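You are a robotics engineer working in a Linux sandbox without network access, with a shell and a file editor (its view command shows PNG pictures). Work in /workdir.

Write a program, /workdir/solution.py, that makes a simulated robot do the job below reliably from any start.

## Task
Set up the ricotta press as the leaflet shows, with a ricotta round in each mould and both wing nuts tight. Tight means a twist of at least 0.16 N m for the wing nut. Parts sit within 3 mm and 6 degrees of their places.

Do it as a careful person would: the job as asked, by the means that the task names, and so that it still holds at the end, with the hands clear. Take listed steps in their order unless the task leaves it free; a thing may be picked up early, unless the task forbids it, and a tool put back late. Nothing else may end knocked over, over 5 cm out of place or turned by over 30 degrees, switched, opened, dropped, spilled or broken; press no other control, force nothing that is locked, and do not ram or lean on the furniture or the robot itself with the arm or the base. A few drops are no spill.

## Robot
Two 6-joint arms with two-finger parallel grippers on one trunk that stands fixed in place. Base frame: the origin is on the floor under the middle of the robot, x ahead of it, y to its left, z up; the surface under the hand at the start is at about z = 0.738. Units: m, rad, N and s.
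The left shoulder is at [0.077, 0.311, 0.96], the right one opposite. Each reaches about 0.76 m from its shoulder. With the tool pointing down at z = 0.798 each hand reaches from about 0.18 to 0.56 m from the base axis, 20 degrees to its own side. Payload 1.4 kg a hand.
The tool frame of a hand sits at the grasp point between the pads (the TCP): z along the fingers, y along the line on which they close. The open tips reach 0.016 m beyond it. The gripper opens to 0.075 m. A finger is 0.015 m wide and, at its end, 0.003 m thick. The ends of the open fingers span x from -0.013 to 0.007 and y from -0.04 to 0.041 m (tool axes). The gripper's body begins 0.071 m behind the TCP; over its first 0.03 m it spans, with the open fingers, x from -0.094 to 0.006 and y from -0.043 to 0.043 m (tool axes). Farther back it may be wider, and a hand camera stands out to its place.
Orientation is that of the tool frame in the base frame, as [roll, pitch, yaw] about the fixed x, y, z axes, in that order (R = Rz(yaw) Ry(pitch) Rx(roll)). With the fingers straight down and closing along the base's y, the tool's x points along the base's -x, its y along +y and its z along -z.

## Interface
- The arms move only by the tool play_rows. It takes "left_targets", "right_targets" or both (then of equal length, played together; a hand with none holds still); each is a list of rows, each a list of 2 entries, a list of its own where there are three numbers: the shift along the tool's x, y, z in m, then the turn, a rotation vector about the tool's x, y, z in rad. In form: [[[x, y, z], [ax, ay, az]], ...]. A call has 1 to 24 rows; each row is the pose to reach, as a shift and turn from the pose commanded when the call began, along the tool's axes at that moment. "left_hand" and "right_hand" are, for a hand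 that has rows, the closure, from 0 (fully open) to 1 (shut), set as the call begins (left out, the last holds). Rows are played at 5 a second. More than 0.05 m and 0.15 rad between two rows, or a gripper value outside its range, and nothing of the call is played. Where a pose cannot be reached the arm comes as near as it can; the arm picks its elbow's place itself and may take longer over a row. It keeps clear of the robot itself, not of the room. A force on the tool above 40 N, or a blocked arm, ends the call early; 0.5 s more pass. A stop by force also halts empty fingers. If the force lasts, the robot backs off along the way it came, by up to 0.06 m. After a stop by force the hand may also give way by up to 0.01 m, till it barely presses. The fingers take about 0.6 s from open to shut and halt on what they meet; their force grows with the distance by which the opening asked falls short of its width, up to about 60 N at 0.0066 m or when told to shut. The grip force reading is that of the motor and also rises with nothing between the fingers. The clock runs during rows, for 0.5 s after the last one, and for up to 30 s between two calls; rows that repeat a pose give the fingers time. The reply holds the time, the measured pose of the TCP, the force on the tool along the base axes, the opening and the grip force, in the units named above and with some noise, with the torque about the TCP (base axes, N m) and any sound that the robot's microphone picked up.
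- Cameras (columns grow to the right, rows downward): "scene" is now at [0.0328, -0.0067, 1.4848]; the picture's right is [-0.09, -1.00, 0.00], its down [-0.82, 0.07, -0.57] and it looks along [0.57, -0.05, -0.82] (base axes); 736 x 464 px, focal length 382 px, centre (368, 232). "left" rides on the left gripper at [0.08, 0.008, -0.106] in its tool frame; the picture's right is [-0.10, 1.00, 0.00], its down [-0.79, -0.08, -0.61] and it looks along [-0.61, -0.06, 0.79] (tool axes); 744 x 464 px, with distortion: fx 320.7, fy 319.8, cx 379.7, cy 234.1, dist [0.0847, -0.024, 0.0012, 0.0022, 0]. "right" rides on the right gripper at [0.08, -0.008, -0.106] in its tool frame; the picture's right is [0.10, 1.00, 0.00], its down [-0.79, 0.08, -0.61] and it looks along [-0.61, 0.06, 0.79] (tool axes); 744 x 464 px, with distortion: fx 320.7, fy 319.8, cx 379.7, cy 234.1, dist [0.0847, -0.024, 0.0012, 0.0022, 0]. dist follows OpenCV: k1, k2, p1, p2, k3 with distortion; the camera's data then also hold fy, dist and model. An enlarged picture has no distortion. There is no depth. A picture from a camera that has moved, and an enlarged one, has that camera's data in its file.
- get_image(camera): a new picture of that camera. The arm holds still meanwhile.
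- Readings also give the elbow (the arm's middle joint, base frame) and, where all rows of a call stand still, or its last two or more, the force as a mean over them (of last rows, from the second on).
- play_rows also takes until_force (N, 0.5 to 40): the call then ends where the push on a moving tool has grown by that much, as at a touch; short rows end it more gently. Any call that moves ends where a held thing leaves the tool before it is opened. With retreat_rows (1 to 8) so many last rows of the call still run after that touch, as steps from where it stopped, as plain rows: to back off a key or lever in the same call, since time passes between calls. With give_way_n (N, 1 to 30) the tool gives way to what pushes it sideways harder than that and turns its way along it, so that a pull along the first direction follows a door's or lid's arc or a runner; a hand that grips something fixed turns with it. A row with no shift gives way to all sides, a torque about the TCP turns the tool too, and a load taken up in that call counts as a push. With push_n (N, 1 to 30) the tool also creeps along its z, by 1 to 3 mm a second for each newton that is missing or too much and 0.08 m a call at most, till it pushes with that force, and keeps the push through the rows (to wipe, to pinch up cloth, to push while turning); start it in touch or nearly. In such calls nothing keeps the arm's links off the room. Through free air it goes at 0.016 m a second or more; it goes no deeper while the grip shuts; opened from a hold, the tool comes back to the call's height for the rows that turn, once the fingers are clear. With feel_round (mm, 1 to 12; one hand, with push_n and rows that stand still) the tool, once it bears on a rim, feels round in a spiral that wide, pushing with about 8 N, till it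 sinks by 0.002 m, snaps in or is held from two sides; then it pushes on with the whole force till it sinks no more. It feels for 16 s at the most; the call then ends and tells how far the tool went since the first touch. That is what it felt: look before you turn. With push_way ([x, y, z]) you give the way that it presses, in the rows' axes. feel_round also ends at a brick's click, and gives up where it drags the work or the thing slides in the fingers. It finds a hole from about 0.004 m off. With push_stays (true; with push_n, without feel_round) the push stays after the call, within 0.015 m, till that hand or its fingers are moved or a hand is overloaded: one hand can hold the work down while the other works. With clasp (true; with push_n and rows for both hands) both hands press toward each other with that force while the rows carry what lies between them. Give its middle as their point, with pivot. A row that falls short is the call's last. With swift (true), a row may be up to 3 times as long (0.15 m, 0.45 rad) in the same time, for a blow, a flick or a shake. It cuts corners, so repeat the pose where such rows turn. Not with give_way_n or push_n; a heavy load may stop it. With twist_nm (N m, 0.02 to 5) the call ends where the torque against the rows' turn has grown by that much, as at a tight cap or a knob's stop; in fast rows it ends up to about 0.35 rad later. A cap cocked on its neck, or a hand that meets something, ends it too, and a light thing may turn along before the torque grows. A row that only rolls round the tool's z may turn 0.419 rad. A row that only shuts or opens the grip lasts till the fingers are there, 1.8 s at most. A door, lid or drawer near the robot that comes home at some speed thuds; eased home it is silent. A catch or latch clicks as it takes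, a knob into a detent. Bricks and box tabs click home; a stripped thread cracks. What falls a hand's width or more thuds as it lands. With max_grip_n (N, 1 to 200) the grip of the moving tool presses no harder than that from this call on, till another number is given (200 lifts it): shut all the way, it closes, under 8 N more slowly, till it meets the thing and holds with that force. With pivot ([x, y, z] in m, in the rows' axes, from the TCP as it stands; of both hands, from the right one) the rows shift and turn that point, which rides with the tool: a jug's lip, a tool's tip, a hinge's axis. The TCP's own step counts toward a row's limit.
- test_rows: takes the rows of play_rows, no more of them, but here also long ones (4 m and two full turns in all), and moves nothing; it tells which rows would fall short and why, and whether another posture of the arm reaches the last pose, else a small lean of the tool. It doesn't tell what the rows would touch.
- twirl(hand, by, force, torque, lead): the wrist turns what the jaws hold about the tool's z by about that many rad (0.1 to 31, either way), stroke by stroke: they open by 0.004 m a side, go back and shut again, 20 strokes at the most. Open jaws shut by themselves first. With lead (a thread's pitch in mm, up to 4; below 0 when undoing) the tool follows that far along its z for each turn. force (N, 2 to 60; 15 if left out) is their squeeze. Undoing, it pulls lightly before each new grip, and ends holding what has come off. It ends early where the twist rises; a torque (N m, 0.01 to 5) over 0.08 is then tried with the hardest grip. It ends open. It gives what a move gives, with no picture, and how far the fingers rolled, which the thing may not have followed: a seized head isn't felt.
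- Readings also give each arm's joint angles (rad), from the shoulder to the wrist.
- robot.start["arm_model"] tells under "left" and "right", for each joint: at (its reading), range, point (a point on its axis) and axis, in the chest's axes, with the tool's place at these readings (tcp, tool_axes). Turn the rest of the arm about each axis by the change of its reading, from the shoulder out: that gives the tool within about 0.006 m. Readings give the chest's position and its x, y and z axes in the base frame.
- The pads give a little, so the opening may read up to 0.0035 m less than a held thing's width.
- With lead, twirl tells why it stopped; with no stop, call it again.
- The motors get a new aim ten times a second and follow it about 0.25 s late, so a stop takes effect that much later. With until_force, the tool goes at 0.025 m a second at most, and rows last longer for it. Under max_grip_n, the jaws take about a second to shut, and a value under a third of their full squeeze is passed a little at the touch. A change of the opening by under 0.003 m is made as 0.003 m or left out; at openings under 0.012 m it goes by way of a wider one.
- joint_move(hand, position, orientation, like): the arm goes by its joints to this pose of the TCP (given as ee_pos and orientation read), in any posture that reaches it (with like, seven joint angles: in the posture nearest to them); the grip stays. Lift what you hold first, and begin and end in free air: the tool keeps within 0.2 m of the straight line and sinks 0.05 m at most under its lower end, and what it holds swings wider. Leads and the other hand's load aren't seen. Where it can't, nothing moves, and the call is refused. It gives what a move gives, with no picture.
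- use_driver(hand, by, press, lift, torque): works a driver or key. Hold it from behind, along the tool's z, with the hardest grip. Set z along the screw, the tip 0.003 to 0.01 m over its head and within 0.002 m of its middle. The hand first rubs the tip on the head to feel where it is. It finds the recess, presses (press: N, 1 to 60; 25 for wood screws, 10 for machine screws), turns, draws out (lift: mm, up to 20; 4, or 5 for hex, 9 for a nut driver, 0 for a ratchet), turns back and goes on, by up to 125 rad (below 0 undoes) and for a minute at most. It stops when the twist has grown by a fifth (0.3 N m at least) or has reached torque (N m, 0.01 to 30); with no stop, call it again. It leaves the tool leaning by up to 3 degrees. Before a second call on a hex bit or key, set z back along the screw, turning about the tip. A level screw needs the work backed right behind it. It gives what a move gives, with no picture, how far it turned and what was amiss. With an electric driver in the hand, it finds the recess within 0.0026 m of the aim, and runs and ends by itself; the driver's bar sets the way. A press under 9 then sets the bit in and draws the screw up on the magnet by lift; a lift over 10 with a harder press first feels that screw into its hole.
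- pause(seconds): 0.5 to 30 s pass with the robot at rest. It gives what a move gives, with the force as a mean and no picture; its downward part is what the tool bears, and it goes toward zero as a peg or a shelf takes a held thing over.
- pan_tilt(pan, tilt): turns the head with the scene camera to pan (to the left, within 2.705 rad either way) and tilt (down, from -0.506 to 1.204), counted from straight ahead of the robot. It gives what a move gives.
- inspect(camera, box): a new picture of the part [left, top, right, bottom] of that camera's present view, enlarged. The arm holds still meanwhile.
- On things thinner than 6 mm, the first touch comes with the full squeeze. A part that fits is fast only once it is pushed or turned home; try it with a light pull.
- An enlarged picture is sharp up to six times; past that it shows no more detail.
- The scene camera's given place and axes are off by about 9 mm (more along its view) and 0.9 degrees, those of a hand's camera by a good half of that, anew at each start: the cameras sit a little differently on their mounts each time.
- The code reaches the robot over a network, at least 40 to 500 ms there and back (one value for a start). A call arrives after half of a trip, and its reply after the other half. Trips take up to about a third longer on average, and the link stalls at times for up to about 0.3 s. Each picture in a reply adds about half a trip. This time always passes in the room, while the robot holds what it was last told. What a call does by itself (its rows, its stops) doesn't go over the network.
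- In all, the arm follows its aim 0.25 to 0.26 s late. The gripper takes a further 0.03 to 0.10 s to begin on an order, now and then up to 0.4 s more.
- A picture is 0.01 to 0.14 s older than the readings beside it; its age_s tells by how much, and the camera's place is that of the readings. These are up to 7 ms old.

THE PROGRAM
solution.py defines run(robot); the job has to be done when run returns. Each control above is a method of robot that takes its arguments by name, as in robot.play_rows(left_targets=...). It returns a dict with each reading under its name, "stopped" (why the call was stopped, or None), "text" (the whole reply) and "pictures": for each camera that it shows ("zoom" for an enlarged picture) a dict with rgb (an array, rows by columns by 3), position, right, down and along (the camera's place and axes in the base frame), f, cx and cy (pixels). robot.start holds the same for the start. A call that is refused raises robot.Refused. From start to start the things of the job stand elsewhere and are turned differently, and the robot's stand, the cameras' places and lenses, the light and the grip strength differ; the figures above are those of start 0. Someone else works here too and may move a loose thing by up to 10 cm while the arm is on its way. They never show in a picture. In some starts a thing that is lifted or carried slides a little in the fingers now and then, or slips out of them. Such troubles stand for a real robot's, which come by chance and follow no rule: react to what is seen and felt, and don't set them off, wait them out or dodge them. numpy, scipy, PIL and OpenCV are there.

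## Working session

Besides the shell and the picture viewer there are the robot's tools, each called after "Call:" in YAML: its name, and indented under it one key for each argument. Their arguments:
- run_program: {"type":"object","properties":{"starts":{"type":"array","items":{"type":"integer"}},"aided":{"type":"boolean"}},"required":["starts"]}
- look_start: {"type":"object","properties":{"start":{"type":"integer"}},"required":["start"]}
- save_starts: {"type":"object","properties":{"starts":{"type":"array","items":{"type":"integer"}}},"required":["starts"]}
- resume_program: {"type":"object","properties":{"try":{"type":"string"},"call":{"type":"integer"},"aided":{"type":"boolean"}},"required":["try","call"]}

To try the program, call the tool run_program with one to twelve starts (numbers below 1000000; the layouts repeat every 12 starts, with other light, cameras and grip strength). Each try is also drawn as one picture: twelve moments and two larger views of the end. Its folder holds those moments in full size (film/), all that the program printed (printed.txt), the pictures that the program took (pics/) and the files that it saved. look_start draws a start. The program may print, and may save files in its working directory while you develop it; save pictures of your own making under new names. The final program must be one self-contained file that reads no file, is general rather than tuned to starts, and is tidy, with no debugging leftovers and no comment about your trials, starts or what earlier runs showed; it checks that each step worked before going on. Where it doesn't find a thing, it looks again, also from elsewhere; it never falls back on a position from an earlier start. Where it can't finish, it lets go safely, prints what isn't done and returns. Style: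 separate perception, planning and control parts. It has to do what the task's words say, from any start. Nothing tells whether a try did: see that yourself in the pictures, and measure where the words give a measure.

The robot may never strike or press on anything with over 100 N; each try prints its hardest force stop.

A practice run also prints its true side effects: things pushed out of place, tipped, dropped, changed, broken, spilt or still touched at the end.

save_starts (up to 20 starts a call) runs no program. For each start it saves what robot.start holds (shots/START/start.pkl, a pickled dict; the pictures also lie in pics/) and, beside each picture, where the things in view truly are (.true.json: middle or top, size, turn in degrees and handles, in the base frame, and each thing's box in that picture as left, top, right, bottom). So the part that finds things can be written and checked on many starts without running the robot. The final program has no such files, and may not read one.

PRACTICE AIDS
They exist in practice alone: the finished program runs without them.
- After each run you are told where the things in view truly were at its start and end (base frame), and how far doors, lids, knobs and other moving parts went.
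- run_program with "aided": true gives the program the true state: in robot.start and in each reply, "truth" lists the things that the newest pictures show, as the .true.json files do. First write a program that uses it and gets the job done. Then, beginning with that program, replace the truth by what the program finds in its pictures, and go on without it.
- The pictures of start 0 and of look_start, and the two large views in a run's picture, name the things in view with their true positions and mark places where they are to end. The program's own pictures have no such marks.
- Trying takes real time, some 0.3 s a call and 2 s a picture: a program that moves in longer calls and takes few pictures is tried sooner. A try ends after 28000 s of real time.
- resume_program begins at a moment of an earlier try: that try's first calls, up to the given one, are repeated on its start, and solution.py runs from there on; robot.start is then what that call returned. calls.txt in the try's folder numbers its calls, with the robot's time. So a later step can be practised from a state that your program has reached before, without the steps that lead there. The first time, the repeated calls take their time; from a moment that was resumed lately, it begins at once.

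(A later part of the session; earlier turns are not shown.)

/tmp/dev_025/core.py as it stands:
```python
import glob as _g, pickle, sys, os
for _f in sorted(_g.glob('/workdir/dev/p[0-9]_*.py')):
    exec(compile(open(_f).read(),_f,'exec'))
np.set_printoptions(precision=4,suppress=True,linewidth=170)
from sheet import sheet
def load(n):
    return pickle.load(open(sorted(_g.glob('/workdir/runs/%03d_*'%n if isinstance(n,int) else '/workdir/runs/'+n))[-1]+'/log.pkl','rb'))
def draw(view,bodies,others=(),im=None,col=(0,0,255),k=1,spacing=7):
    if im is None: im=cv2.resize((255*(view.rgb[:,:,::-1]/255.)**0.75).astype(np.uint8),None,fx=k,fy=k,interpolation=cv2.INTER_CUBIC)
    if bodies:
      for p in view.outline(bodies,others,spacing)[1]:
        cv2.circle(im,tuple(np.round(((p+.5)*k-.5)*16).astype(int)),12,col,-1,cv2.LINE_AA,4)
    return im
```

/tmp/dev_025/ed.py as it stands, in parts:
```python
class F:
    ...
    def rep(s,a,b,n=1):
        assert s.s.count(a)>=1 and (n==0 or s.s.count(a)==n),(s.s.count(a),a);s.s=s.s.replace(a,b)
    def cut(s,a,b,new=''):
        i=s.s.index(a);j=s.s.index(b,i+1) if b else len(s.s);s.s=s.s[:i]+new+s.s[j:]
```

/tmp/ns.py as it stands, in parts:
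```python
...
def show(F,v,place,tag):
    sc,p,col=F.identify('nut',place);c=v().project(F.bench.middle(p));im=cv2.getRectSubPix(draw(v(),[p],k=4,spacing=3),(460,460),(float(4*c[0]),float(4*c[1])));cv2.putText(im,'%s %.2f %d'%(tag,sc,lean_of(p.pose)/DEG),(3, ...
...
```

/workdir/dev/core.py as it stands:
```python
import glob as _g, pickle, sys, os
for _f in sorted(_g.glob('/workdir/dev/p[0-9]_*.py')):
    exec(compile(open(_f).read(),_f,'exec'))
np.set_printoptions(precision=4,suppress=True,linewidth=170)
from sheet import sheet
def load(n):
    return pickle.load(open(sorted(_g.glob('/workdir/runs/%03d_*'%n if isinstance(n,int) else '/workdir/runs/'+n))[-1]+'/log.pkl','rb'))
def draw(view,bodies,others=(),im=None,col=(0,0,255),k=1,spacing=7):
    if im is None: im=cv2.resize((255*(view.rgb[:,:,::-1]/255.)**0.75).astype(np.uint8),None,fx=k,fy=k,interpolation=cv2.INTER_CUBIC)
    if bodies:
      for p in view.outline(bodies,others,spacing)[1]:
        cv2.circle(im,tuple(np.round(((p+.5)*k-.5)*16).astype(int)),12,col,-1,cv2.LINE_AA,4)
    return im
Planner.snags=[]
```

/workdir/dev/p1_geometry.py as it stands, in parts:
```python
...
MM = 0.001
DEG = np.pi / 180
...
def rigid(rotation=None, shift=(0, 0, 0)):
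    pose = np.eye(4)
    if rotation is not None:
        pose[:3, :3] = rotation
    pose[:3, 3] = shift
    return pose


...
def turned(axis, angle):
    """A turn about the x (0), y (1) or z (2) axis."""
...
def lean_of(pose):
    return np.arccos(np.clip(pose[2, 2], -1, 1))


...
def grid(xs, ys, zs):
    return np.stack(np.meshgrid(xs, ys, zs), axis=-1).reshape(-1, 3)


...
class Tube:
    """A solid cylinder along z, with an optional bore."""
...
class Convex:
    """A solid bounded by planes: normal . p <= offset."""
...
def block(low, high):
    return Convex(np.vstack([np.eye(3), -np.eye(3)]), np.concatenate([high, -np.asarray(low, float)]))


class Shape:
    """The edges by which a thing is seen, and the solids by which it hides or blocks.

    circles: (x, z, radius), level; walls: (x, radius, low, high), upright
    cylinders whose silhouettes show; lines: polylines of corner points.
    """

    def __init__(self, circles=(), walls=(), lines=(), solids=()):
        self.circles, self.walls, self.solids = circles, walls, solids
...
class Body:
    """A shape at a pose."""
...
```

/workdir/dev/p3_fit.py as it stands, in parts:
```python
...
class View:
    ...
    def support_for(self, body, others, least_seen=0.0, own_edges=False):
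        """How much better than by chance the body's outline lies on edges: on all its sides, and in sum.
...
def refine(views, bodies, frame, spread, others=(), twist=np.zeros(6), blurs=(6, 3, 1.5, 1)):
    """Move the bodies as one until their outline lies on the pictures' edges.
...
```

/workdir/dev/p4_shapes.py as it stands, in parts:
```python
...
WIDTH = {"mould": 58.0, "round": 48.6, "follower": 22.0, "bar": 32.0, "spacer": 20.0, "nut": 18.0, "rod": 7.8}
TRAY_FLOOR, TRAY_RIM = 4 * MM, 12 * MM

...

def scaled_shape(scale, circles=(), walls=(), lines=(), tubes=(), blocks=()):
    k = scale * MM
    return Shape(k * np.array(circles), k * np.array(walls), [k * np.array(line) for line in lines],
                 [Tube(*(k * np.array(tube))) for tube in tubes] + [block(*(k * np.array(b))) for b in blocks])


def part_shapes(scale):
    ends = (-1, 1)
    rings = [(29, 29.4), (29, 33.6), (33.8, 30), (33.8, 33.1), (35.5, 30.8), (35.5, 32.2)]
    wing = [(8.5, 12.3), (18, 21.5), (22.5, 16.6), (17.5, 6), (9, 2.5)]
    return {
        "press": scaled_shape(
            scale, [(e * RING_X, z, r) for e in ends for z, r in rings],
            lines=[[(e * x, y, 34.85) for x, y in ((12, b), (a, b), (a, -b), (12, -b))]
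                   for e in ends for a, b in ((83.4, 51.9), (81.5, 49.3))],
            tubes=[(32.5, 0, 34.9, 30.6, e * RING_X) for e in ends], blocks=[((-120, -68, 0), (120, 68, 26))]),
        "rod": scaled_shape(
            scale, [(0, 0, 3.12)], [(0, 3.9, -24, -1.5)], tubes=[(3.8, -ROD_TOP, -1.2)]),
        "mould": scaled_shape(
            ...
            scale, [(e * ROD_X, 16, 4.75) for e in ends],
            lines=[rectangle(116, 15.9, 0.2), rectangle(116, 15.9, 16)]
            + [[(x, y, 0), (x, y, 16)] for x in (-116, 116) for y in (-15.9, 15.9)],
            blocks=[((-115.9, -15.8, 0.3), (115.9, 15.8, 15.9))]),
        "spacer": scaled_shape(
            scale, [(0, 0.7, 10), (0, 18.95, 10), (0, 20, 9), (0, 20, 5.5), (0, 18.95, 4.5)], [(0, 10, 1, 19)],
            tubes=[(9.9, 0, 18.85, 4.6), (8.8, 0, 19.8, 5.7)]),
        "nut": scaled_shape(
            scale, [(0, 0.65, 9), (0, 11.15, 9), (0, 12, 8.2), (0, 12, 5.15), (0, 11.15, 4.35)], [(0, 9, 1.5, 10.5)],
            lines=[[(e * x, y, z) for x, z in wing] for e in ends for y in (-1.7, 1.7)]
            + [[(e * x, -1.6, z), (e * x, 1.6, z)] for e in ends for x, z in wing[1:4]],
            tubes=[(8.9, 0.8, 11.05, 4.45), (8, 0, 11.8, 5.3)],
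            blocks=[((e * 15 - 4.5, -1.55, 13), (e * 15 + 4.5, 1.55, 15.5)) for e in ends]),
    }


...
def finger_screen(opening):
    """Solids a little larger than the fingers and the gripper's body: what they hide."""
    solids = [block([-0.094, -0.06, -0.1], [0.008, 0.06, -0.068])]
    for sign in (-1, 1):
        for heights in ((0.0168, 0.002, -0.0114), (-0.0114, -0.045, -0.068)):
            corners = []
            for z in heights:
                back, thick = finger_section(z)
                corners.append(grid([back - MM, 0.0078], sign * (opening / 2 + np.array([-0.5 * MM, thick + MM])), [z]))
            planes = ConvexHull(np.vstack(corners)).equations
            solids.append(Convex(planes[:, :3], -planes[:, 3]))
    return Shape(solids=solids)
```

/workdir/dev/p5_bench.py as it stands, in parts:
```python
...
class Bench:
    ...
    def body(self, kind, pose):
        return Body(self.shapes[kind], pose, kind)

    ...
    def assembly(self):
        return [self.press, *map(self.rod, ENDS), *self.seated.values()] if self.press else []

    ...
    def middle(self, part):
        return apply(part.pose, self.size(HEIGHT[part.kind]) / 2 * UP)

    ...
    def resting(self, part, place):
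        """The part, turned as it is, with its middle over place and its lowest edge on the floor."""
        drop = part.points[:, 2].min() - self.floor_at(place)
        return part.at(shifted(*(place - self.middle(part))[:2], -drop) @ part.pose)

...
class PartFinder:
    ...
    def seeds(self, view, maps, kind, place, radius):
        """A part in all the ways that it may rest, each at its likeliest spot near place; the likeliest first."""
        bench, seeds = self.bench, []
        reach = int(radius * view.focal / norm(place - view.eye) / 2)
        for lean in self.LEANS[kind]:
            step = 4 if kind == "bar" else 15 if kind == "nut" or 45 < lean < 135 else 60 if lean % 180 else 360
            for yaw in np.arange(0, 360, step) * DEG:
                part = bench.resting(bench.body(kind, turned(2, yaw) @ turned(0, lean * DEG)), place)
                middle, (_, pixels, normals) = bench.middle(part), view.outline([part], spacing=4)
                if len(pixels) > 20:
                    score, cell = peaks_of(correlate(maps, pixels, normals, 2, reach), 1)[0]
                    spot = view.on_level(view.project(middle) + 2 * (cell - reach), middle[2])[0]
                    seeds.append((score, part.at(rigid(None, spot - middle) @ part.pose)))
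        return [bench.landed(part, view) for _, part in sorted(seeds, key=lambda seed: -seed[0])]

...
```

View /tmp/s.png

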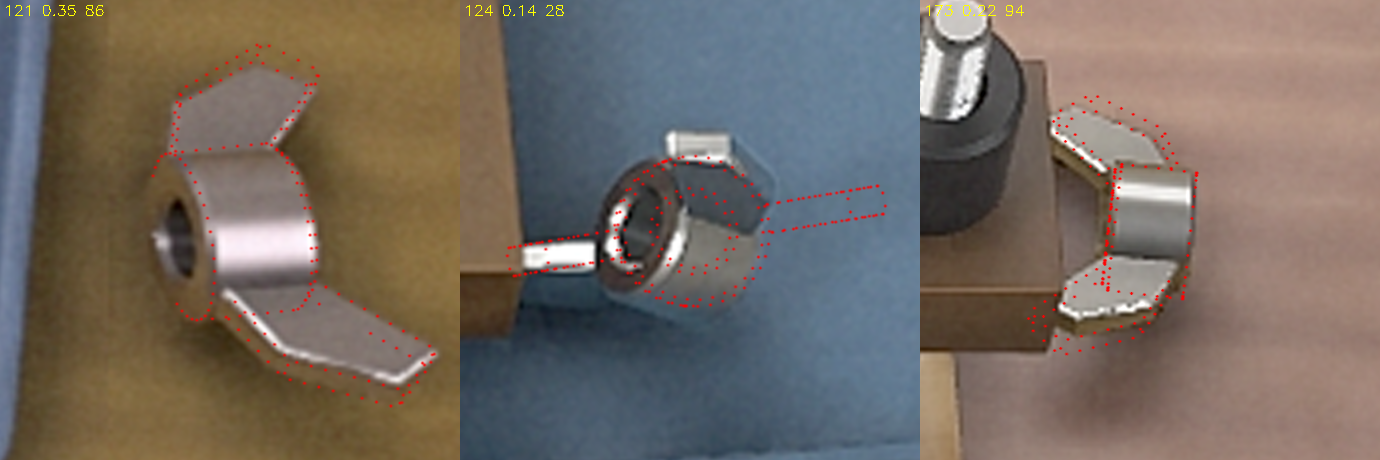

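```bash
cd /workdir/dev && python3 - <<'E'
from ed import F
with F('p1_geometry.py') as f:
    f.rep('''class Shape:''','''def hull_of(corners):
    planes = np.unique(ConvexHull(corners).equations.round(9), axis=0)
    return Convex(planes[:, :3], -planes[:, 3])


class Shape:''')
with F('p4_shapes.py') as f:
    f.rep('''            planes = ConvexHull(np.vstack(corners)).equations
            solids.append(Convex(planes[:, :3], -planes[:, 3]))
''','''            solids.append(hull_of(np.vstack(corners)))
''')
    f.cut('def scaled_shape','def part_shapes','''def scaled_shape(scale, circles=(), walls=(), lines=(), tubes=(), blocks=(), hulls=()):
    k = scale * MM
    solids = [Tube(*(k * np.array(tube))) for tube in tubes] + [block(*(k * np.array(b))) for b in blocks]
    solids += [hull_of(k * np.array(corners)) for corners in hulls]
    return Shape(k * np.array(circles), k * np.array(walls), [k * np.array(line) for line in lines], solids)


''')
    f.rep('''    wing = [(8.5, 12.3), (18, 21.5), (22.5, 16.6), (17.5, 6), (9, 2.5)]
''','''    wing = np.array(WING)
    wing_core = wing + 0.03 * (wing.mean(axis=0) - wing)
''')
    f.rep('''TRAY_FLOOR, TRAY_RIM =''','''WING = [(8.5, 12.3), (18, 21.5), (22.5, 16.6), (17.5, 6), (9, 2.5)]
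TRAY_FLOOR, TRAY_RIM =''')
    f.rep('''            scale, [(0, 0.65, 9), (0, 11.15, 9), (0, 12, 8.2), (0, 12, 5.15), (0, 11.15, 4.35)], [(0, 9, 1.5, 10.5)],
''','''            scale, [(0, 0, 4.9), (0, 0.65, 9), (0, 11.15, 9), (0, 12, 8.2), (0, 12, 5.15), (0, 11.15, 4.35)],
            [(0, 9, 1.5, 10.5)],
''')
    f.rep('''            blocks=[((e * 15 - 4.5, -1.55, 13), (e * 15 + 4.5, 1.55, 15.5)) for e in ends]),''','''            hulls=[[(e * x, y, z) for x, z in wing_core for y in (-1.6, 1.6)] for e in ends]),''')
with F('p5_bench.py') as f:
    f.rep('''            for yaw in np.arange(0, 360, step) * DEG:
                part = bench.resting(bench.body(kind, turned(2, yaw) @ turned(0, lean * DEG)), place)
''','''            rolls = [-16, 0, 16] if (kind, lean) == ("nut", 90) else [0]
            for yaw, pitch, roll in grid(np.arange(0, 360, step), [lean], rolls) * DEG:
                part = bench.resting(bench.body(kind, turned(2, yaw) @ turned(0, pitch) @ turned(2, roll)), place)
''')
E
cat >> /tmp/ns.py <<'E'
E
sed -i 's/^def show(F,v,place,tag):/keep=[]\ndef show(F,v,place,tag):/; s/;print(tag,sc,lean_of(p.pose)\/DEG)/;print(tag,sc,lean_of(p.pose)\/DEG);keep.append((v(),p,F.bench))/' /tmp/ns.py; echo "pickle.dump(keep,open('/tmp/nuts.pkl','wb'))" >> /tmp/ns.py; python3 /tmp/ns.py
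cat > /tmp/no.py <<'E'
import sys; sys.path.insert(0,'/workdir/dev')
import core
from core import *
K=pickle.load(open('/tmp/nuts.pkl','rb'));K=[K[0],K[2]]
def score(W):
    core.WING=W;s=[]
    for v,p,b in K:
        q=Body(part_shapes(b.scale)['nut'],p.pose,'nut');f=refine([v],[q],rigid(None,b.middle(q)),[.002,.002,.002,.1,.1,.1],b.assembly(),blurs=(3,2,1.5,1));q.pose=f.motion@q.pose;s.append(v.support_for(q,b.assembly())[0])
    return s
W=np.array(WING);best=sum(score(W));print(score(W))
for step in (1,.5,.5,.25):
  for i in np.ndindex(5,2):
    for d in (-step,step):
        V=W.copy();V[i]+=d;s=sum(score(V))
        if s>best+.003:best,W=s,V
print(W.tolist(),score(W))
E
python3 /tmp/no.py
```

```text
[0.341, -0.309, 0.75]
121 0.4338297411374134 91.36721110710111
[0.408, -0.127, 0.77]
124 0.1694262792835676 93.24524524268121
173 0.47936491845964657 95.44893707792485
[0.4390000565899073, 0.4460967828790101]
[[8.5, 13.55], [18.0, 21.5], [22.5, 16.6], [16.5, 6.0], [9.0, 2.5]] [0.4318087117064254, 0.47317438130016054]
```

View /tmp/s.png

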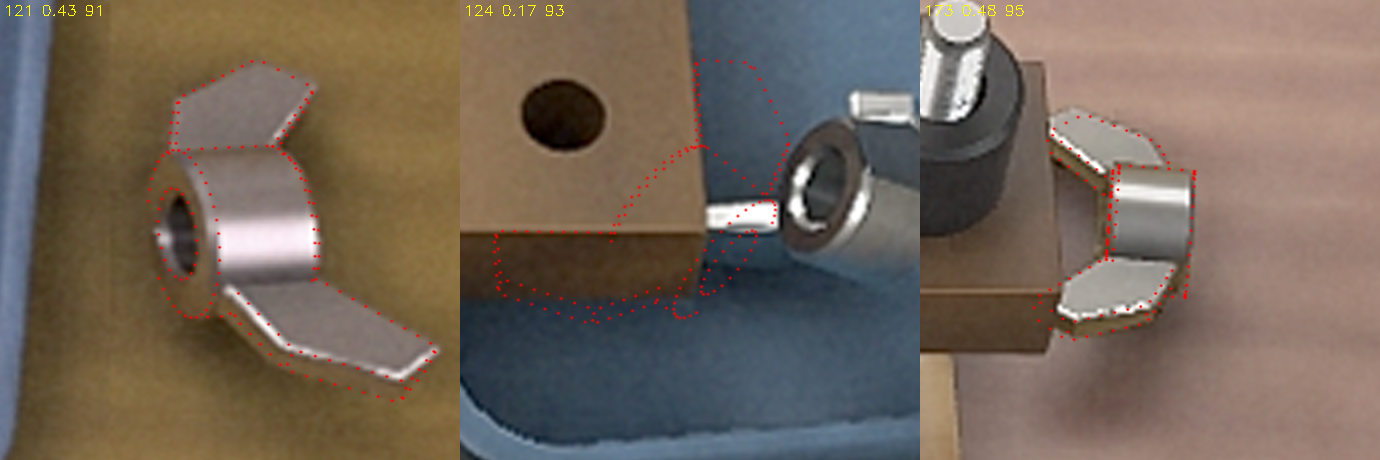

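```bash
cd /workdir && cat dev/stub.py && wc -l dev/p*.py && cat solution.py
```

```text
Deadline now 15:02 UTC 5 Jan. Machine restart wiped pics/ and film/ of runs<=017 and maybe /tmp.
017 (108-119, aided logs only): ok 108,109,110,113,114,118; fails: bar seat (111,116,117), dropped round not found (112), spacer (115), no free way (117,119). twists overshoot to 0.55-0.69
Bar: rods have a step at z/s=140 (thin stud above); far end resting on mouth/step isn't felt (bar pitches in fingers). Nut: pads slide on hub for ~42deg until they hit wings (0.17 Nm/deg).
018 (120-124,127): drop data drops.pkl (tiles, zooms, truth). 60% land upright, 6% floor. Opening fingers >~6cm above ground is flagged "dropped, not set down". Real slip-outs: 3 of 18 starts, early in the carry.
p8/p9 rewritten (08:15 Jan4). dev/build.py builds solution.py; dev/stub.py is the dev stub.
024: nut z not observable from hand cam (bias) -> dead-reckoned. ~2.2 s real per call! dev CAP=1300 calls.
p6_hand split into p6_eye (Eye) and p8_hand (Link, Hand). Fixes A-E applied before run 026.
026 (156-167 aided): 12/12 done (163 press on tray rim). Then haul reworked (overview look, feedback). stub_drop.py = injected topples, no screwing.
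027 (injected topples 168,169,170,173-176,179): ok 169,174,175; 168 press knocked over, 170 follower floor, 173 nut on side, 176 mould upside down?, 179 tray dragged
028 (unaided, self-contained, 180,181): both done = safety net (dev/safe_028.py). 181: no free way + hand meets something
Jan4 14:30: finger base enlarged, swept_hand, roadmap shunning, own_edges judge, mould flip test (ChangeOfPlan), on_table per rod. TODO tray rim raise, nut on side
import sys; sys.path.insert(0,'/workdir/dev')
from dbg import *
def run(robot): guarded(main)(robot)
def main(robot):
    job=Job(robot);job.run()
    job.surveyor.view_of(box_around(job.bench.assembly(),.02));say('END',job.twists,true_rel())
   265 dev/p1_geometry.py
    77 dev/p2_arm.py
   248 dev/p3_fit.py
    88 dev/p4_shapes.py
   326 dev/p5_bench.py
   140 dev/p6_eye.py
   424 dev/p7_plan.py
   156 dev/p8_hand.py
   397 dev/p8_skills.py
   196 dev/p9_job.py
    14 dev/plot.py
  2331 total
import sys; sys.path.insert(0,'/workdir/dev')
from dbg import *
CAP[0]=250
def run(robot): guarded(main)(robot)
def main(robot):
    job=Job(robot);job.run()
    job.surveyor.view_of(box_around(job.bench.assembly(),.02));say('END',job.twists,true_rel())
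```

```bash
cd /workdir && cat dev/p1_geometry.py dev/p2_arm.py dev/p3_fit.py | cut -c1-200 | head -700
```

```text
from contextlib import suppress

import cv2
import numpy as np
from scipy.sparse.csgraph import dijkstra
from scipy.spatial import ConvexHull, KDTree
from scipy.spatial.transform import Rotation

# ----------------------------------------------------------------------------
# Geometry.  Poses are 4 x 4 matrices; lengths are in metres, angles in radians.
# ----------------------------------------------------------------------------
MM = 0.001
DEG = np.pi / 180
UP = np.array([0.0, 0.0, 1.0])


def rigid(rotation=None, shift=(0, 0, 0)):
    pose = np.eye(4)
    if rotation is not None:
        pose[:3, :3] = rotation
    pose[:3, 3] = shift
    return pose


def shifted(x=0.0, y=0.0, z=0.0):
    return rigid(None, (x, y, z))


def turned(axis, angle):
    """A turn about the x (0), y (1) or z (2) axis."""
    i, j = (axis + 1) % 3, (axis + 2) % 3
    pose = np.eye(4)
    pose[i, i] = pose[j, j] = np.cos(angle)
    pose[j, i] = np.sin(angle)
    pose[i, j] = -pose[j, i]
    return pose


def upright(place, yaw=0.0):
    return shifted(*place) @ turned(2, yaw)


def inverse(pose):
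    return rigid(pose[:3, :3].T, -pose[:3, :3].T @ pose[:3, 3])


def apply(pose, points):
    return np.asarray(points, float) @ pose[:3, :3].T + pose[:3, 3]


def from_twist(twist):
    """The pose for six numbers: a shift, then a rotation vector."""
    return rigid(Rotation.from_rotvec(twist[3:]).as_matrix(), twist[:3])


def to_twist(pose):
    return np.concatenate([pose[:3, 3], Rotation.from_matrix(pose[:3, :3]).as_rotvec()])


def yaw_of(pose):
    return np.arctan2(pose[1, 0], pose[0, 0])


def lean_of(pose):
    return np.arccos(np.clip(pose[2, 2], -1, 1))


def wrapped(angle, period=2 * np.pi):
    return (angle + period / 2) % period - period / 2


def norm(vector):
    return float(np.linalg.norm(vector))


def between(start, goal, share):
    """The pose that lies this share of the way from start to goal."""
    return displaced(start, share * difference(goal, start))


def apart(start, goal):
    """The distance and the angle between two poses."""
    twist = to_twist(inverse(start) @ goal)
    return norm(twist[:3]), norm(twist[3:])


def difference(goal, start):
    """The shift and the turn, along the bench's axes, that lead from start to goal."""
    turn = Rotation.from_matrix(goal[:3, :3] @ start[:3, :3].T).as_rotvec()
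    return np.concatenate([goal[:3, 3] - start[:3, 3], turn])


def displaced(pose, by):
    return rigid(Rotation.from_rotvec(by[3:]).as_matrix() @ pose[:3, :3], pose[:3, 3] + by[:3])


def shaken(pose, size=1.0):
    """A dying shake about a pose."""
    way = size * np.array([MM, MM, MM, 0.002, 0.002, 0.002])
    return [displaced(pose, swing * way) for swing in (6, -5, 4, -3, 2, -1.2, 0)]


def spiralled(pose, radius):
    """A dying spiral about a pose, with a tremble up and down."""
    steps = np.arange(22)
    radii = radius * np.minimum(np.minimum((steps + 2) / 5, (22 - steps) / 17), 1)
    return [rigid(None, r * level(0.86 * k) + (-1) ** k * 0.004 * UP) @ pose for k, r in zip(steps, radii)] + [pose]


def wagged(pose, centre, drop):
    """One slow wag to both sides about the vertical through centre, while sinking by drop."""
    return [shifted(z=-drop * share) @ swung(pose, centre, 1.6 * DEG * np.sin(2 * np.pi * share))
            for share in np.arange(1, 13) / 12]


def poses_along(waypoints, step, turn_step, eased=False):
    poses = []
    for start, goal in zip(waypoints, waypoints[1:]):
        distance, angle = apart(start, goal)
        count = int(max(distance / step, angle / turn_step) * (1.5 if eased else 1)) + 1
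        shares = np.arange(1, count + 1) / count
        poses += [between(start, goal, share) for share in (shares ** 2 * (3 - 2 * shares) if eased else shares)]
    return poses


def swung(pose, centre, angle):
    """The pose turned about the vertical through centre."""
    return rigid(None, centre) @ turned(2, angle) @ rigid(None, -np.asarray(centre)) @ pose


def raised(pose, height):
    return shifted(z=height) @ pose


def grid(xs, ys, zs):
    return np.stack(np.meshgrid(xs, ys, zs), axis=-1).reshape(-1, 3)


def level(angle):
    return np.array([np.cos(angle), np.sin(angle), 0.0])


class Tube:
    """A solid cylinder along z, with an optional bore."""

    def __init__(self, radius, low, high, bore=0.0, x=0.0):
        self.radius, self.low, self.high, self.bore, self.x = radius, low, high, bore, x

    def depth_along(self, points, rays):
        """The share of each ray (point + t * ray, t in 0..1) that runs inside."""
        px, py, dx, dy = points[:, 0] - self.x, points[:, 1], rays[:, 0], rays[:, 1]
        dz = np.where(np.abs(rays[:, 2]) < 1e-9, 1e-9, rays[:, 2])
        ta, tb = (self.low - points[:, 2]) / dz, (self.high - points[:, 2]) / dz
        first, last = np.maximum(np.minimum(ta, tb), 0), np.minimum(np.maximum(ta, tb), 1)
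        a, b = dx * dx + dy * dy + 1e-14, px * dx + py * dy

        def within(radius):
            root = np.sqrt(np.maximum(b * b - a * (px * px + py * py - radius ** 2), 0))
            return np.maximum(np.minimum((root - b) / a, last) - np.maximum((-root - b) / a, first), 0)

        return within(self.radius) - (within(self.bore) if self.bore else 0)

    def distance(self, points):
        out = np.hypot(points[:, 0] - self.x, points[:, 1]) - self.radius
        over = np.maximum(self.low - points[:, 2], points[:, 2] - self.high)
        return np.minimum(np.maximum(out, over), 0) + np.hypot(np.maximum(out, 0), np.maximum(over, 0))


class Convex:
    """A solid bounded by planes: normal . p <= offset."""

    def __init__(self, normals, offsets):
        lengths = np.linalg.norm(normals, axis=1)
        self.normals = np.asarray(normals, float) / lengths[:, None]
        self.offsets = np.asarray(offsets, float) / lengths

    def depth_along(self, points, rays):
        slack, rate = self.offsets - points @ self.normals.T, rays @ self.normals.T
        t = slack / np.where(np.abs(rate) < 1e-12, 1e-12, rate)
        first = np.where(rate <= -1e-12, t, 0).max(axis=1, initial=0)
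        last = np.where(rate > -1e-12, t, 1).min(axis=1, initial=1)
        return np.maximum(last - first, 0)

    def distance(self, points):
        beyond = points @ self.normals.T - self.offsets
        return np.minimum(beyond.max(axis=1), 0) + np.linalg.norm(np.maximum(beyond, 0), axis=1)


def block(low, high):
    return Convex(np.vstack([np.eye(3), -np.eye(3)]), np.concatenate([high, -np.asarray(low, float)]))


def hull_of(corners):
    planes = np.unique(ConvexHull(corners).equations.round(9), axis=0)
    return Convex(planes[:, :3], -planes[:, 3])


class Shape:
    """The edges by which a thing is seen, and the solids by which it hides or blocks.

    circles: (x, z, radius), level; walls: (x, radius, low, high), upright
    cylinders whose silhouettes show; lines: polylines of corner points.
    """

    def __init__(self, circles=(), walls=(), lines=(), solids=()):
        self.circles, self.walls, self.solids = circles, walls, solids
        self.segments = [(np.array(a, float), np.array(b, float))
                         for line in lines for a, b in zip(line, line[1:])]
        self.points = self.outline(UP, 6 * MM)[0]

    def outline(self, eye, step):
        """Points and unit tangents along the edges, as seen from eye."""
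        points, tangents, segments = [], [], list(self.segments)
        for x, z, radius in self.circles:
            angles = np.linspace(0, 2 * np.pi, max(12, int(2 * np.pi * radius / step)), endpoint=False)
            cos, sin, zero = np.cos(angles), np.sin(angles), 0 * angles
            points.append(np.column_stack([x + radius * cos, radius * sin, zero + z]))
            tangents.append(np.column_stack([-sin, cos, zero]))
        for x, radius, low, high in self.walls:
            away = np.hypot(eye[0] - x, eye[1])
            if away > 1.5 * radius:
                for sign in (-1, 1):
                    angle = np.arctan2(eye[1], eye[0] - x) + sign * np.arccos(radius / away)
                    foot = np.array([x + radius * np.cos(angle), radius * np.sin(angle), 0])
                    segments.append((foot + low * UP, foot + high * UP))
        for a, b in segments:
            count = max(1, int(norm(b - a) / step))
            points.append(a + np.outer((np.arange(count) + 0.5) / count, b - a))
            tangents.append(np.tile((b - a) / norm(b - a), (count, 1)))
        if not points:
            return np.zeros((0, 3)), np.zeros((0, 3))
        return np.vstack(points), np.vstack(tangents)


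class Body:
    """A shape at a pose."""

    def __init__(self, shape, pose, kind=None):
        self.shape, self.pose, self.kind = shape, pose, kind

    @property
    def place(self):
        return self.pose[:3, 3]

    @property
    def points(self):
        return apply(self.pose, self.shape.points)

    def at(self, pose):
        return Body(self.shape, pose, self.kind)

    def hides(self, points, eye):
        back = inverse(self.pose)
        local = apply(back, points)
        rays = apply(back, eye) - local
        lengths = np.linalg.norm(rays, axis=1)
        hidden = np.zeros(len(points), bool)
        for solid in self.shape.solids:
            hidden |= solid.depth_along(local, rays) * lengths > 0.5 * MM
        return hidden

    def distance(self, points):
        local = apply(inverse(self.pose), points)
        return np.min([solid.distance(local) for solid in self.shape.solids], axis=0)

# ----------------------------------------------------------------------------
# The robot: kinematics and the room that a hand takes up
# ----------------------------------------------------------------------------
SIDES = {"left": 1, "right": -1}
UPPER_ARM, FOREARM, FOREARM_BEND = 0.264, np.hypot(0.245, 0.06), np.arctan2(0.06, 0.245)
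SHOULDER_OUT, WRIST_DROP, WRIST_IN_TOOL = 0.02, 0.074, np.array([-0.044, 0.0, -0.1663])
JOINT_LOW = np.array([-2.583, -1.536, 0.035, -1.536, 0.035, -2.059])
JOINT_HIGH = np.array([1.2, 2.059, 3.054, 1.536, 3.107, 2.059])
FINGERS_DOWN = turned(1, np.pi)
FULL_OPENING = 0.075
TIP_REACH = 0.016
PAD = np.array([0.0, 0.0, 0.010])


def shoulder_of(side):
    return np.array([0.06, 0.3 * SIDES[side], 0.96])


def bearing(side, place):
    """The direction of a place as seen from an arm's shoulder."""
    away = np.asarray(place)[:2] - shoulder_of(side)[:2]
    return np.arctan2(away[1], away[0])


def tool_pose(place, heading, tilt):
    """Fingers down, then tilted to point along heading; the camera trails behind."""
    return upright(place, heading) @ turned(1, -tilt) @ FINGERS_DOWN


def heading_of(tool):
    return np.arctan2(-tool[0, 1], tool[1, 1])


def tilt_of(tool):
    return np.arctan2(-tool[2, 0], -tool[2, 2])


def reach_margin(side, tool):
    """How far a tool pose is from the arm's limits, in radians; below 0 it is out of reach."""
    wrist = apply(tool, WRIST_IN_TOOL) - shoulder_of(side)
    swing = np.arctan2(wrist[1], wrist[0])
    hand = turned(2, -swing) @ tool @ FINGERS_DOWN
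    pitch, roll = np.arctan2(hand[0, 2], hand[2, 2]), np.arctan2(hand[1, 0], hand[1, 1])
    sway = -np.arcsin(np.clip(hand[1, 2], -1, 1))
    out = np.hypot(wrist[0], wrist[1]) - SHOULDER_OUT + WRIST_DROP * np.sin(pitch)
    up = wrist[2] + WRIST_DROP * np.cos(pitch)
    span = np.hypot(out, up)
    slack = (UPPER_ARM + FOREARM - span - 0.004) * 10
    if slack < 0 or span < 0.2:
        return min(slack, -0.01)
    lift = np.pi / 2 - np.arctan2(up, out) - np.arccos(
        (UPPER_ARM ** 2 + span ** 2 - FOREARM ** 2) / (2 * UPPER_ARM * span))
    forearm = FOREARM_BEND - np.arctan2(up - UPPER_ARM * np.cos(lift), out - UPPER_ARM * np.sin(lift))
    sign = SIDES[side]
    joints = np.array([-sign * swing, lift, np.pi / 2 + forearm - lift, np.pi / 2 + pitch - forearm,
                       np.pi / 2 + sign * sway, sign * roll])
    return float(min(slack, (joints - JOINT_LOW).min(), (JOINT_HIGH - joints).min()))


def finger_section(z):
    """A finger at height z of the tool frame: its back edge (x) and its thickness."""
    return (np.interp(z, [-0.058, -0.045, -0.02, 0.002, 0.016], [-0.094, -0.062, -0.037, -0.017, -0.005]),
            np.interp(z, [-0.052, -0.0114, 0.016], [0.024, 0.0077, 0.003]))


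def hand_points(opening):
    """Points on the hulls of a gripper's body, camera and fingers, in the tool frame."""
    points = [grid(np.linspace(-0.094, 0.006, 9), np.linspace(-0.043, 0.043, 8), [-0.071, -0.1]),
              grid(np.linspace(-0.08, -0.008, 4), np.linspace(-0.036, 0.036, 4), [-0.13, -0.16, -0.2]),
              grid(np.linspace(0.0, 0.07, 7), [-0.012, 0.012], [-0.116]),
              grid([0.068, 0.086, 0.104], [-0.024, -0.008, 0.008, 0.024], [-0.098, -0.13])]
    for z in np.linspace(-0.062, TIP_REACH, 10):
        back = np.interp(z, [-0.045, -0.02, 0.002, 0.016], [-0.096, -0.054, -0.02, -0.005])
        across = opening / 2 + np.linspace(0, finger_section(z)[1], 3 if z < -0.02 else 2)
        points.append(grid(np.linspace(back, 0.006, int((0.006 - back) / 0.011) + 2), [*across, *-across], [z]))
    return np.vstack(points)

# ----------------------------------------------------------------------------
# Perception: fitting shapes to the edges in pictures
# ----------------------------------------------------------------------------
class View:
    """An undistorted picture with its camera.  The pose's axes are right, down, along."""

    def __init__(self, picture):
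        self.rgb = np.asarray(picture["rgb"])[:, :, :3]
        self.focal = float(picture["f"])
        self.centre = np.array([picture["cx"], picture["cy"]], float)
        self.size = np.array(self.rgb.shape[1::-1])
        axes = np.column_stack([picture["right"], picture["down"], picture["along"]])
        self.pose = rigid(Rotation.from_matrix(axes).as_matrix(), picture["position"])
        self.screens = []
        self._slopes = None

    @property
    def eye(self):
        return self.pose[:3, 3]

    @property
    def slopes(self):
        """Colour gradients along columns and rows, with the exposure evened out."""
        if self._slopes is None:
            image = self.rgb.astype(np.float32)
            image = cv2.GaussianBlur(22 * np.sqrt(image * (100 / (image.mean() + 1)) + 12), (0, 0), 0.9)
            self._slopes = [cv2.Sobel(image, -1, *order, ksize=3) / 8 for order in ((1, 0), (0, 1))]
        return self._slopes

    def project(self, points):
        local = apply(inverse(self.pose), points)
        return self.centre + self.focal * local[..., :2] / np.maximum(local[..., 2:], 1e-3)

    def shows(self, pixels, border=2):
        return np.all((pixels > border) & (pixels < self.size - 1 - border), axis=-1)

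    def on_level(self, pixels, height):
        """Where the rays through these pixels meet a level plane."""
        flat = (np.atleast_2d(pixels) - self.centre) / self.focal
        rays = np.column_stack([flat, np.ones(len(flat))]) @ self.pose[:3, :3].T
        return self.eye + rays * ((height - self.eye[2]) / rays[:, 2:])

    def from_above(self, middle, half, cell=MM):
        """A square around middle as seen from straight above, true to scale on that level."""
        count = int(2 * half / cell)
        centre = (count - 1) / 2
        corners = np.array([[0, 0], [count, 0], [count, count], [0, count]], np.float32)
        points = np.asarray(middle) + np.column_stack([(centre - corners[:, ::-1]) * cell, np.zeros(4)])
        warp = cv2.getPerspectiveTransform(self.project(points).astype(np.float32), corners)
        return View({"rgb": cv2.warpPerspective(self.rgb, warp, (count, count), borderMode=cv2.BORDER_REPLICATE),
                     "f": 1 / cell, "cx": centre, "cy": centre, "position": middle + UP,
                     "right": [0, -1, 0], "down": [-1, 0, 0], "along": [0, 0, -1]})

    def outline(self, bodies, others=(), spacing=7, border=2):
        """The visible edge points of the bodies, their pixels and their normals in the picture."""
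        points, tangents = [], []
        for body in bodies:
            eye = apply(inverse(body.pose), self.eye)
            p, t = body.shape.outline(eye, spacing * norm(eye) / self.focal)
            points.append(apply(body.pose, p))
            tangents.append(t @ body.pose[:3, :3].T)
        points, tangents = np.vstack(points), np.vstack(tangents)
        keep = self.shows(self.project(points), border)
        for body in [*bodies, *others, *self.screens]:
            keep[keep] = ~body.hides(points[keep], self.eye)
        points, tangents = points[keep], tangents[keep]
        pixels = self.project(points)
        along = self.project(points + 1e-4 * tangents) - pixels
        along /= np.linalg.norm(along, axis=1, keepdims=True) + 1e-12
        return points, pixels, np.column_stack([-along[:, 1], along[:, 0]])

    def edges_across(self, pixels, normals, reach):
        """Offsets and strengths (0..1) of the edges met along each normal."""
        steps = np.arange(-reach - 1, reach + 2, dtype=np.float32)
        nx, ny = normals[:, :1].astype(np.float32), normals[:, 1:].astype(np.float32)
        x, y = pixels[:, :1].astype(np.float32) + steps * nx, pixels[:, 1:].astype(np.float32) + steps * ny
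        gx, gy = (sum(cv2.remap(slope, x - k * ny, y + k * nx, cv2.INTER_LINEAR) for k in (-2, 0, 2)) / 3
                  for slope in self.slopes)
        across = np.linalg.norm(gx * nx[..., None] + gy * ny[..., None], axis=2)
        along = np.linalg.norm(gy * nx[..., None] - gx * ny[..., None], axis=2)
        before, here, after = across[:, :-2], across[:, 1:-1], across[:, 2:]
        peak = (here > before) & (here >= after)
        offsets = steps[1:-1] + peak * 0.5 * (before - after) / np.minimum(before - 2 * here + after, -1e-6)
        contrast = np.maximum(here - 1.5 * along[:, 1:-1] - 0.7, 0)
        return offsets, peak * contrast / (contrast + 3.5)

    def support_for(self, body, others, least_seen=0.0, own_edges=False):
        """How much better than by chance the body's outline lies on edges: on all its sides, and in sum.

        With own_edges, edges that the others account for are left out.
        """
        _, pixels, normals = self.outline([body], others, 3)
        if own_edges:
            own = KDTree(self.outline(others, spacing=2)[1]).query(pixels)[0] > 3
            pixels, normals = pixels[own], normals[own]
        if len(pixels) < max(30, least_seen * len(self.outline([body], spacing=3, border=-1000)[0])):
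            return 0.0, -np.inf
        once = np.unique(np.round(pixels / 3), axis=0, return_index=True)[1]
        pixels, normals = pixels[once], normals[once]
        shifts = np.array([[0, 0], [7, 7], [7, -7], [-7, 7], [-7, -7]])
        offsets, strengths = self.edges_across((pixels + shifts[:, None]).reshape(-1, 2), np.tile(normals, (5, 1)), 3)
        support = (strengths * np.exp(-0.25 * offsets ** 2)).max(axis=1).reshape(5, -1)
        support = support[0] - 0.5 * support[1:].mean(axis=0)
        order = np.argsort(np.arctan2(*(pixels - pixels.mean(axis=0)).T))
        sides = np.sort([side.mean() for side in np.array_split(support[order], 8)])
        return float(np.average(sides, weights=np.arange(8, 0, -1))), float(np.sum(support - 0.25))

    def colour_of(self, body):
        """The logarithm of the colour within the body's outline."""
        mask = np.zeros(self.rgb.shape[:2], np.uint8)
        cv2.fillConvexPoly(mask, cv2.convexHull(self.outline([body], border=-1000)[1].astype(np.int32)), 1)
        return np.log(np.percentile(self.rgb[mask > 0], 75, axis=0) + 10) if mask.any() else np.zeros(3)

    def edge_maps(self, shrink, ignored=(), bins=12):
        """Coarse maps of the edge strength, one for each direction of the normal."""
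        gx, gy = self.slopes
        xx, yy, xy = (cv2.GaussianBlur(m.sum(axis=2), (0, 0), 1.0) for m in (gx * gx, gy * gy, gx * gy))
        contrast = np.maximum(np.sqrt(np.hypot(xx - yy, 2 * xy)) - 1.0, 0)
        strength, direction = contrast / (contrast + 4), 0.5 * np.arctan2(2 * xy, xx - yy)
        for pixel in self.outline(ignored, spacing=2)[1] if ignored else ():
            cv2.circle(strength, tuple(np.round(pixel).astype(int)), 3, 0, -1)
        maps = []
        for k in range(bins):
            match = strength * np.exp(-0.5 * (wrapped(direction - k * np.pi / bins, np.pi) / 0.2) ** 2)
            match = cv2.resize(match.astype(np.float32), None, fx=1 / shrink, fy=1 / shrink,
                               interpolation=cv2.INTER_AREA)
            maps.append(cv2.GaussianBlur(match, (0, 0), 0.7))
        return maps


class Fit:
    """A rigid motion that lays bodies onto their edges; score is their mean support, 0..1."""

    def __init__(self, motion, score=0.0, count=0, cost=0.0):
        self.motion, self.score, self.count, self.cost = motion, score, count, cost

    @property
    def merit(self):
        return self.score - 0.002 * self.cost


def pixel_rates(view, points, frame):
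    """How each point's pixel moves with the six numbers of a twist in frame: (n, 2, 6)."""
    local = apply(inverse(view.pose), points)
    axes = (view.pose[:3, :3].T @ frame[:3, :3]).T
    arms = (points - frame[:3, 3]) @ view.pose[:3, :3]
    moves = np.stack([np.broadcast_to(a, arms.shape) for a in axes] + [np.cross(a, arms) for a in axes], axis=2)
    depth = local[:, 2, None, None]
    return view.focal * (moves[:, :2] - moves[:, 2:] * local[:, :2, None] / depth) / depth


def refine(views, bodies, frame, spread, others=(), twist=np.zeros(6), blurs=(6, 3, 1.5, 1)):
    """Move the bodies as one until their outline lies on the pictures' edges.

    The motion is a twist in frame; spread is what is expected of its six numbers.
    """
    twist, spread = np.array(twist, float), np.asarray(spread, float)
    for blur in blurs:
        motion = frame @ from_twist(twist) @ inverse(frame)
        moved = [body.at(motion @ body.pose) for body in bodies]
        rates, offsets, strengths = [], [], []
        for view in views:
            points, pixels, normals = view.outline(moved, others)
            if len(points):
                rates.append(np.einsum("ni,nij->nj", normals, pixel_rates(view, points, motion @ frame)))
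                found = view.edges_across(pixels, normals, int(2.5 * blur) + 2)
                offsets.append(found[0])
                strengths.append(found[1])
        if sum(map(len, rates)) < 10:
            return Fit(motion)
        rates, offsets, strengths = np.vstack(rates) * spread, np.vstack(offsets), np.vstack(strengths)
        trust = min(1.0, 60 / len(rates)) / (0.25 + 0.1 * blur ** 2)
        step = np.zeros(6)
        for _ in range(6):
            support = strengths * np.exp(-0.5 * ((offsets - (rates @ step)[:, None]) / blur) ** 2)
            shares = support ** 2 / ((support ** 2).sum(axis=1, keepdims=True) + 0.03)
            step = np.linalg.solve(trust * rates.T @ (rates * shares.sum(axis=1)[:, None]) + np.eye(6),
                                   trust * rates.T @ (shares * offsets).sum(axis=1) - twist / spread)
        twist = to_twist(from_twist(twist) @ from_twist(step * spread))
    return Fit(frame @ from_twist(twist) @ inverse(frame), float(support.max(axis=1).mean()), len(rates),
               float(np.sum((twist / spread) ** 2)))


def correlate(maps, pixels, normals, shrink, reach):
    """The mean edge support of an outline for every shift of up to reach cells."""
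    bins = np.round(np.arctan2(normals[:, 1], normals[:, 0]) * len(maps) / np.pi).astype(int) % len(maps)
    cells = np.round((pixels + 0.5) / shrink - 0.5).astype(int)
    padded = {k: cv2.copyMakeBorder(maps[k], *[reach + 1] * 4, cv2.BORDER_CONSTANT) for k in set(bins)}
    total = np.zeros((2 * reach + 1,) * 2, np.float32)
    for (x, y), k in zip(cells + 1, bins):
        total += padded[k][y:y + 2 * reach + 1, x:x + 2 * reach + 1]
    return total / max(len(bins), 1)


def peaks_of(scores, count):
    rows, columns = np.nonzero(scores >= cv2.dilate(scores, np.ones((5, 5), np.uint8)))
    order = np.argsort(-scores[rows, columns])[:count]
    return [(float(scores[r, c]), np.array([c, r], float)) for r, c in zip(rows[order], columns[order])]


def search(views, bodies, frame, spread, others=(), turns=(0.0,), tries=5):
    """Like refine, for a rough guess: first slide the outline over the first picture."""
    view, spread, shrink = views[0], np.asarray(spread, float), 3
    maps, seeds = view.edge_maps(shrink), []
    for turn in turns:
        start = np.array([0, 0, 0, 0, 0, turn])
        motion = frame @ from_twist(start) @ inverse(frame)
        points, pixels, normals = view.outline([body.at(motion @ body.pose) for body in bodies], others)
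        if len(points) < 10:
            continue
        rate = pixel_rates(view, points, frame).mean(axis=0) * spread
        scatter = rate @ rate.T + np.eye(2)
        reach = int(min(3.5 * np.sqrt(scatter.diagonal().max()), 300) / shrink) + 1
        for score, cell in peaks_of(correlate(maps, pixels, normals, shrink, reach), tries):
            unlikely = rate.T @ np.linalg.solve(scatter, (cell - reach) * shrink)
            seeds.append((score * np.exp(-0.02 * unlikely @ unlikely), start + unlikely * spread))
    seeds.sort(key=lambda seed: -seed[0])
    fits = [refine(views, bodies, frame, spread, others, twist) for _, twist in seeds[:tries]]
    fits += [refine(views, bodies, frame, spread, others, blurs=wider + (6, 3, 1.5, 1)) for wider in ((), (15, 10))]
    most = max(fit.count for fit in fits)

    def merit(fit):
        return fit.merit * min(1.0, 1.3 * fit.count / max(most, 1))

    best = max(fits, key=merit)
    twist = to_twist(inverse(frame) @ best.motion @ frame)
    return max(best, refine(views, bodies, frame, spread, others, twist, (10, 6, 3, 1.5, 1)), key=merit)


def sweep(view, shapes, height, middle, half, yaws, count, shrink=2):
    """Likely places of an upright shape in a square, judged by its level edges at one height."""
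    top = view.from_above(middle + height * UP, half)
    maps, reach, found = top.edge_maps(shrink), int(half / MM / shrink), []
    for shape in shapes:
        points, tangents = shape.outline(UP, 4 * MM)
        flat = (np.abs(points[:, 2] - height) < 2 * MM) & (np.abs(tangents[:, 2]) < 0.5)
        for yaw in yaws:
            pose = upright(middle, yaw)
            normals = (tangents[flat] @ pose[:3, :3].T)[:, :2] * [-1, 1]
            scores = correlate(maps, top.project(apply(pose, points[flat])), normals, shrink, reach)
            for score, cell in peaks_of(scores, count):
                place = middle + np.append((reach - cell[::-1]) * shrink * MM, 0)
                found.append((score, Body(shape, upright(place, yaw))))
    best = []
    for _, body in sorted(found, key=lambda entry: -entry[0]):
        if len(best) < count and all(norm(body.place - other.place) > 8 * MM for other in best):
            best.append(body)
    return best
```

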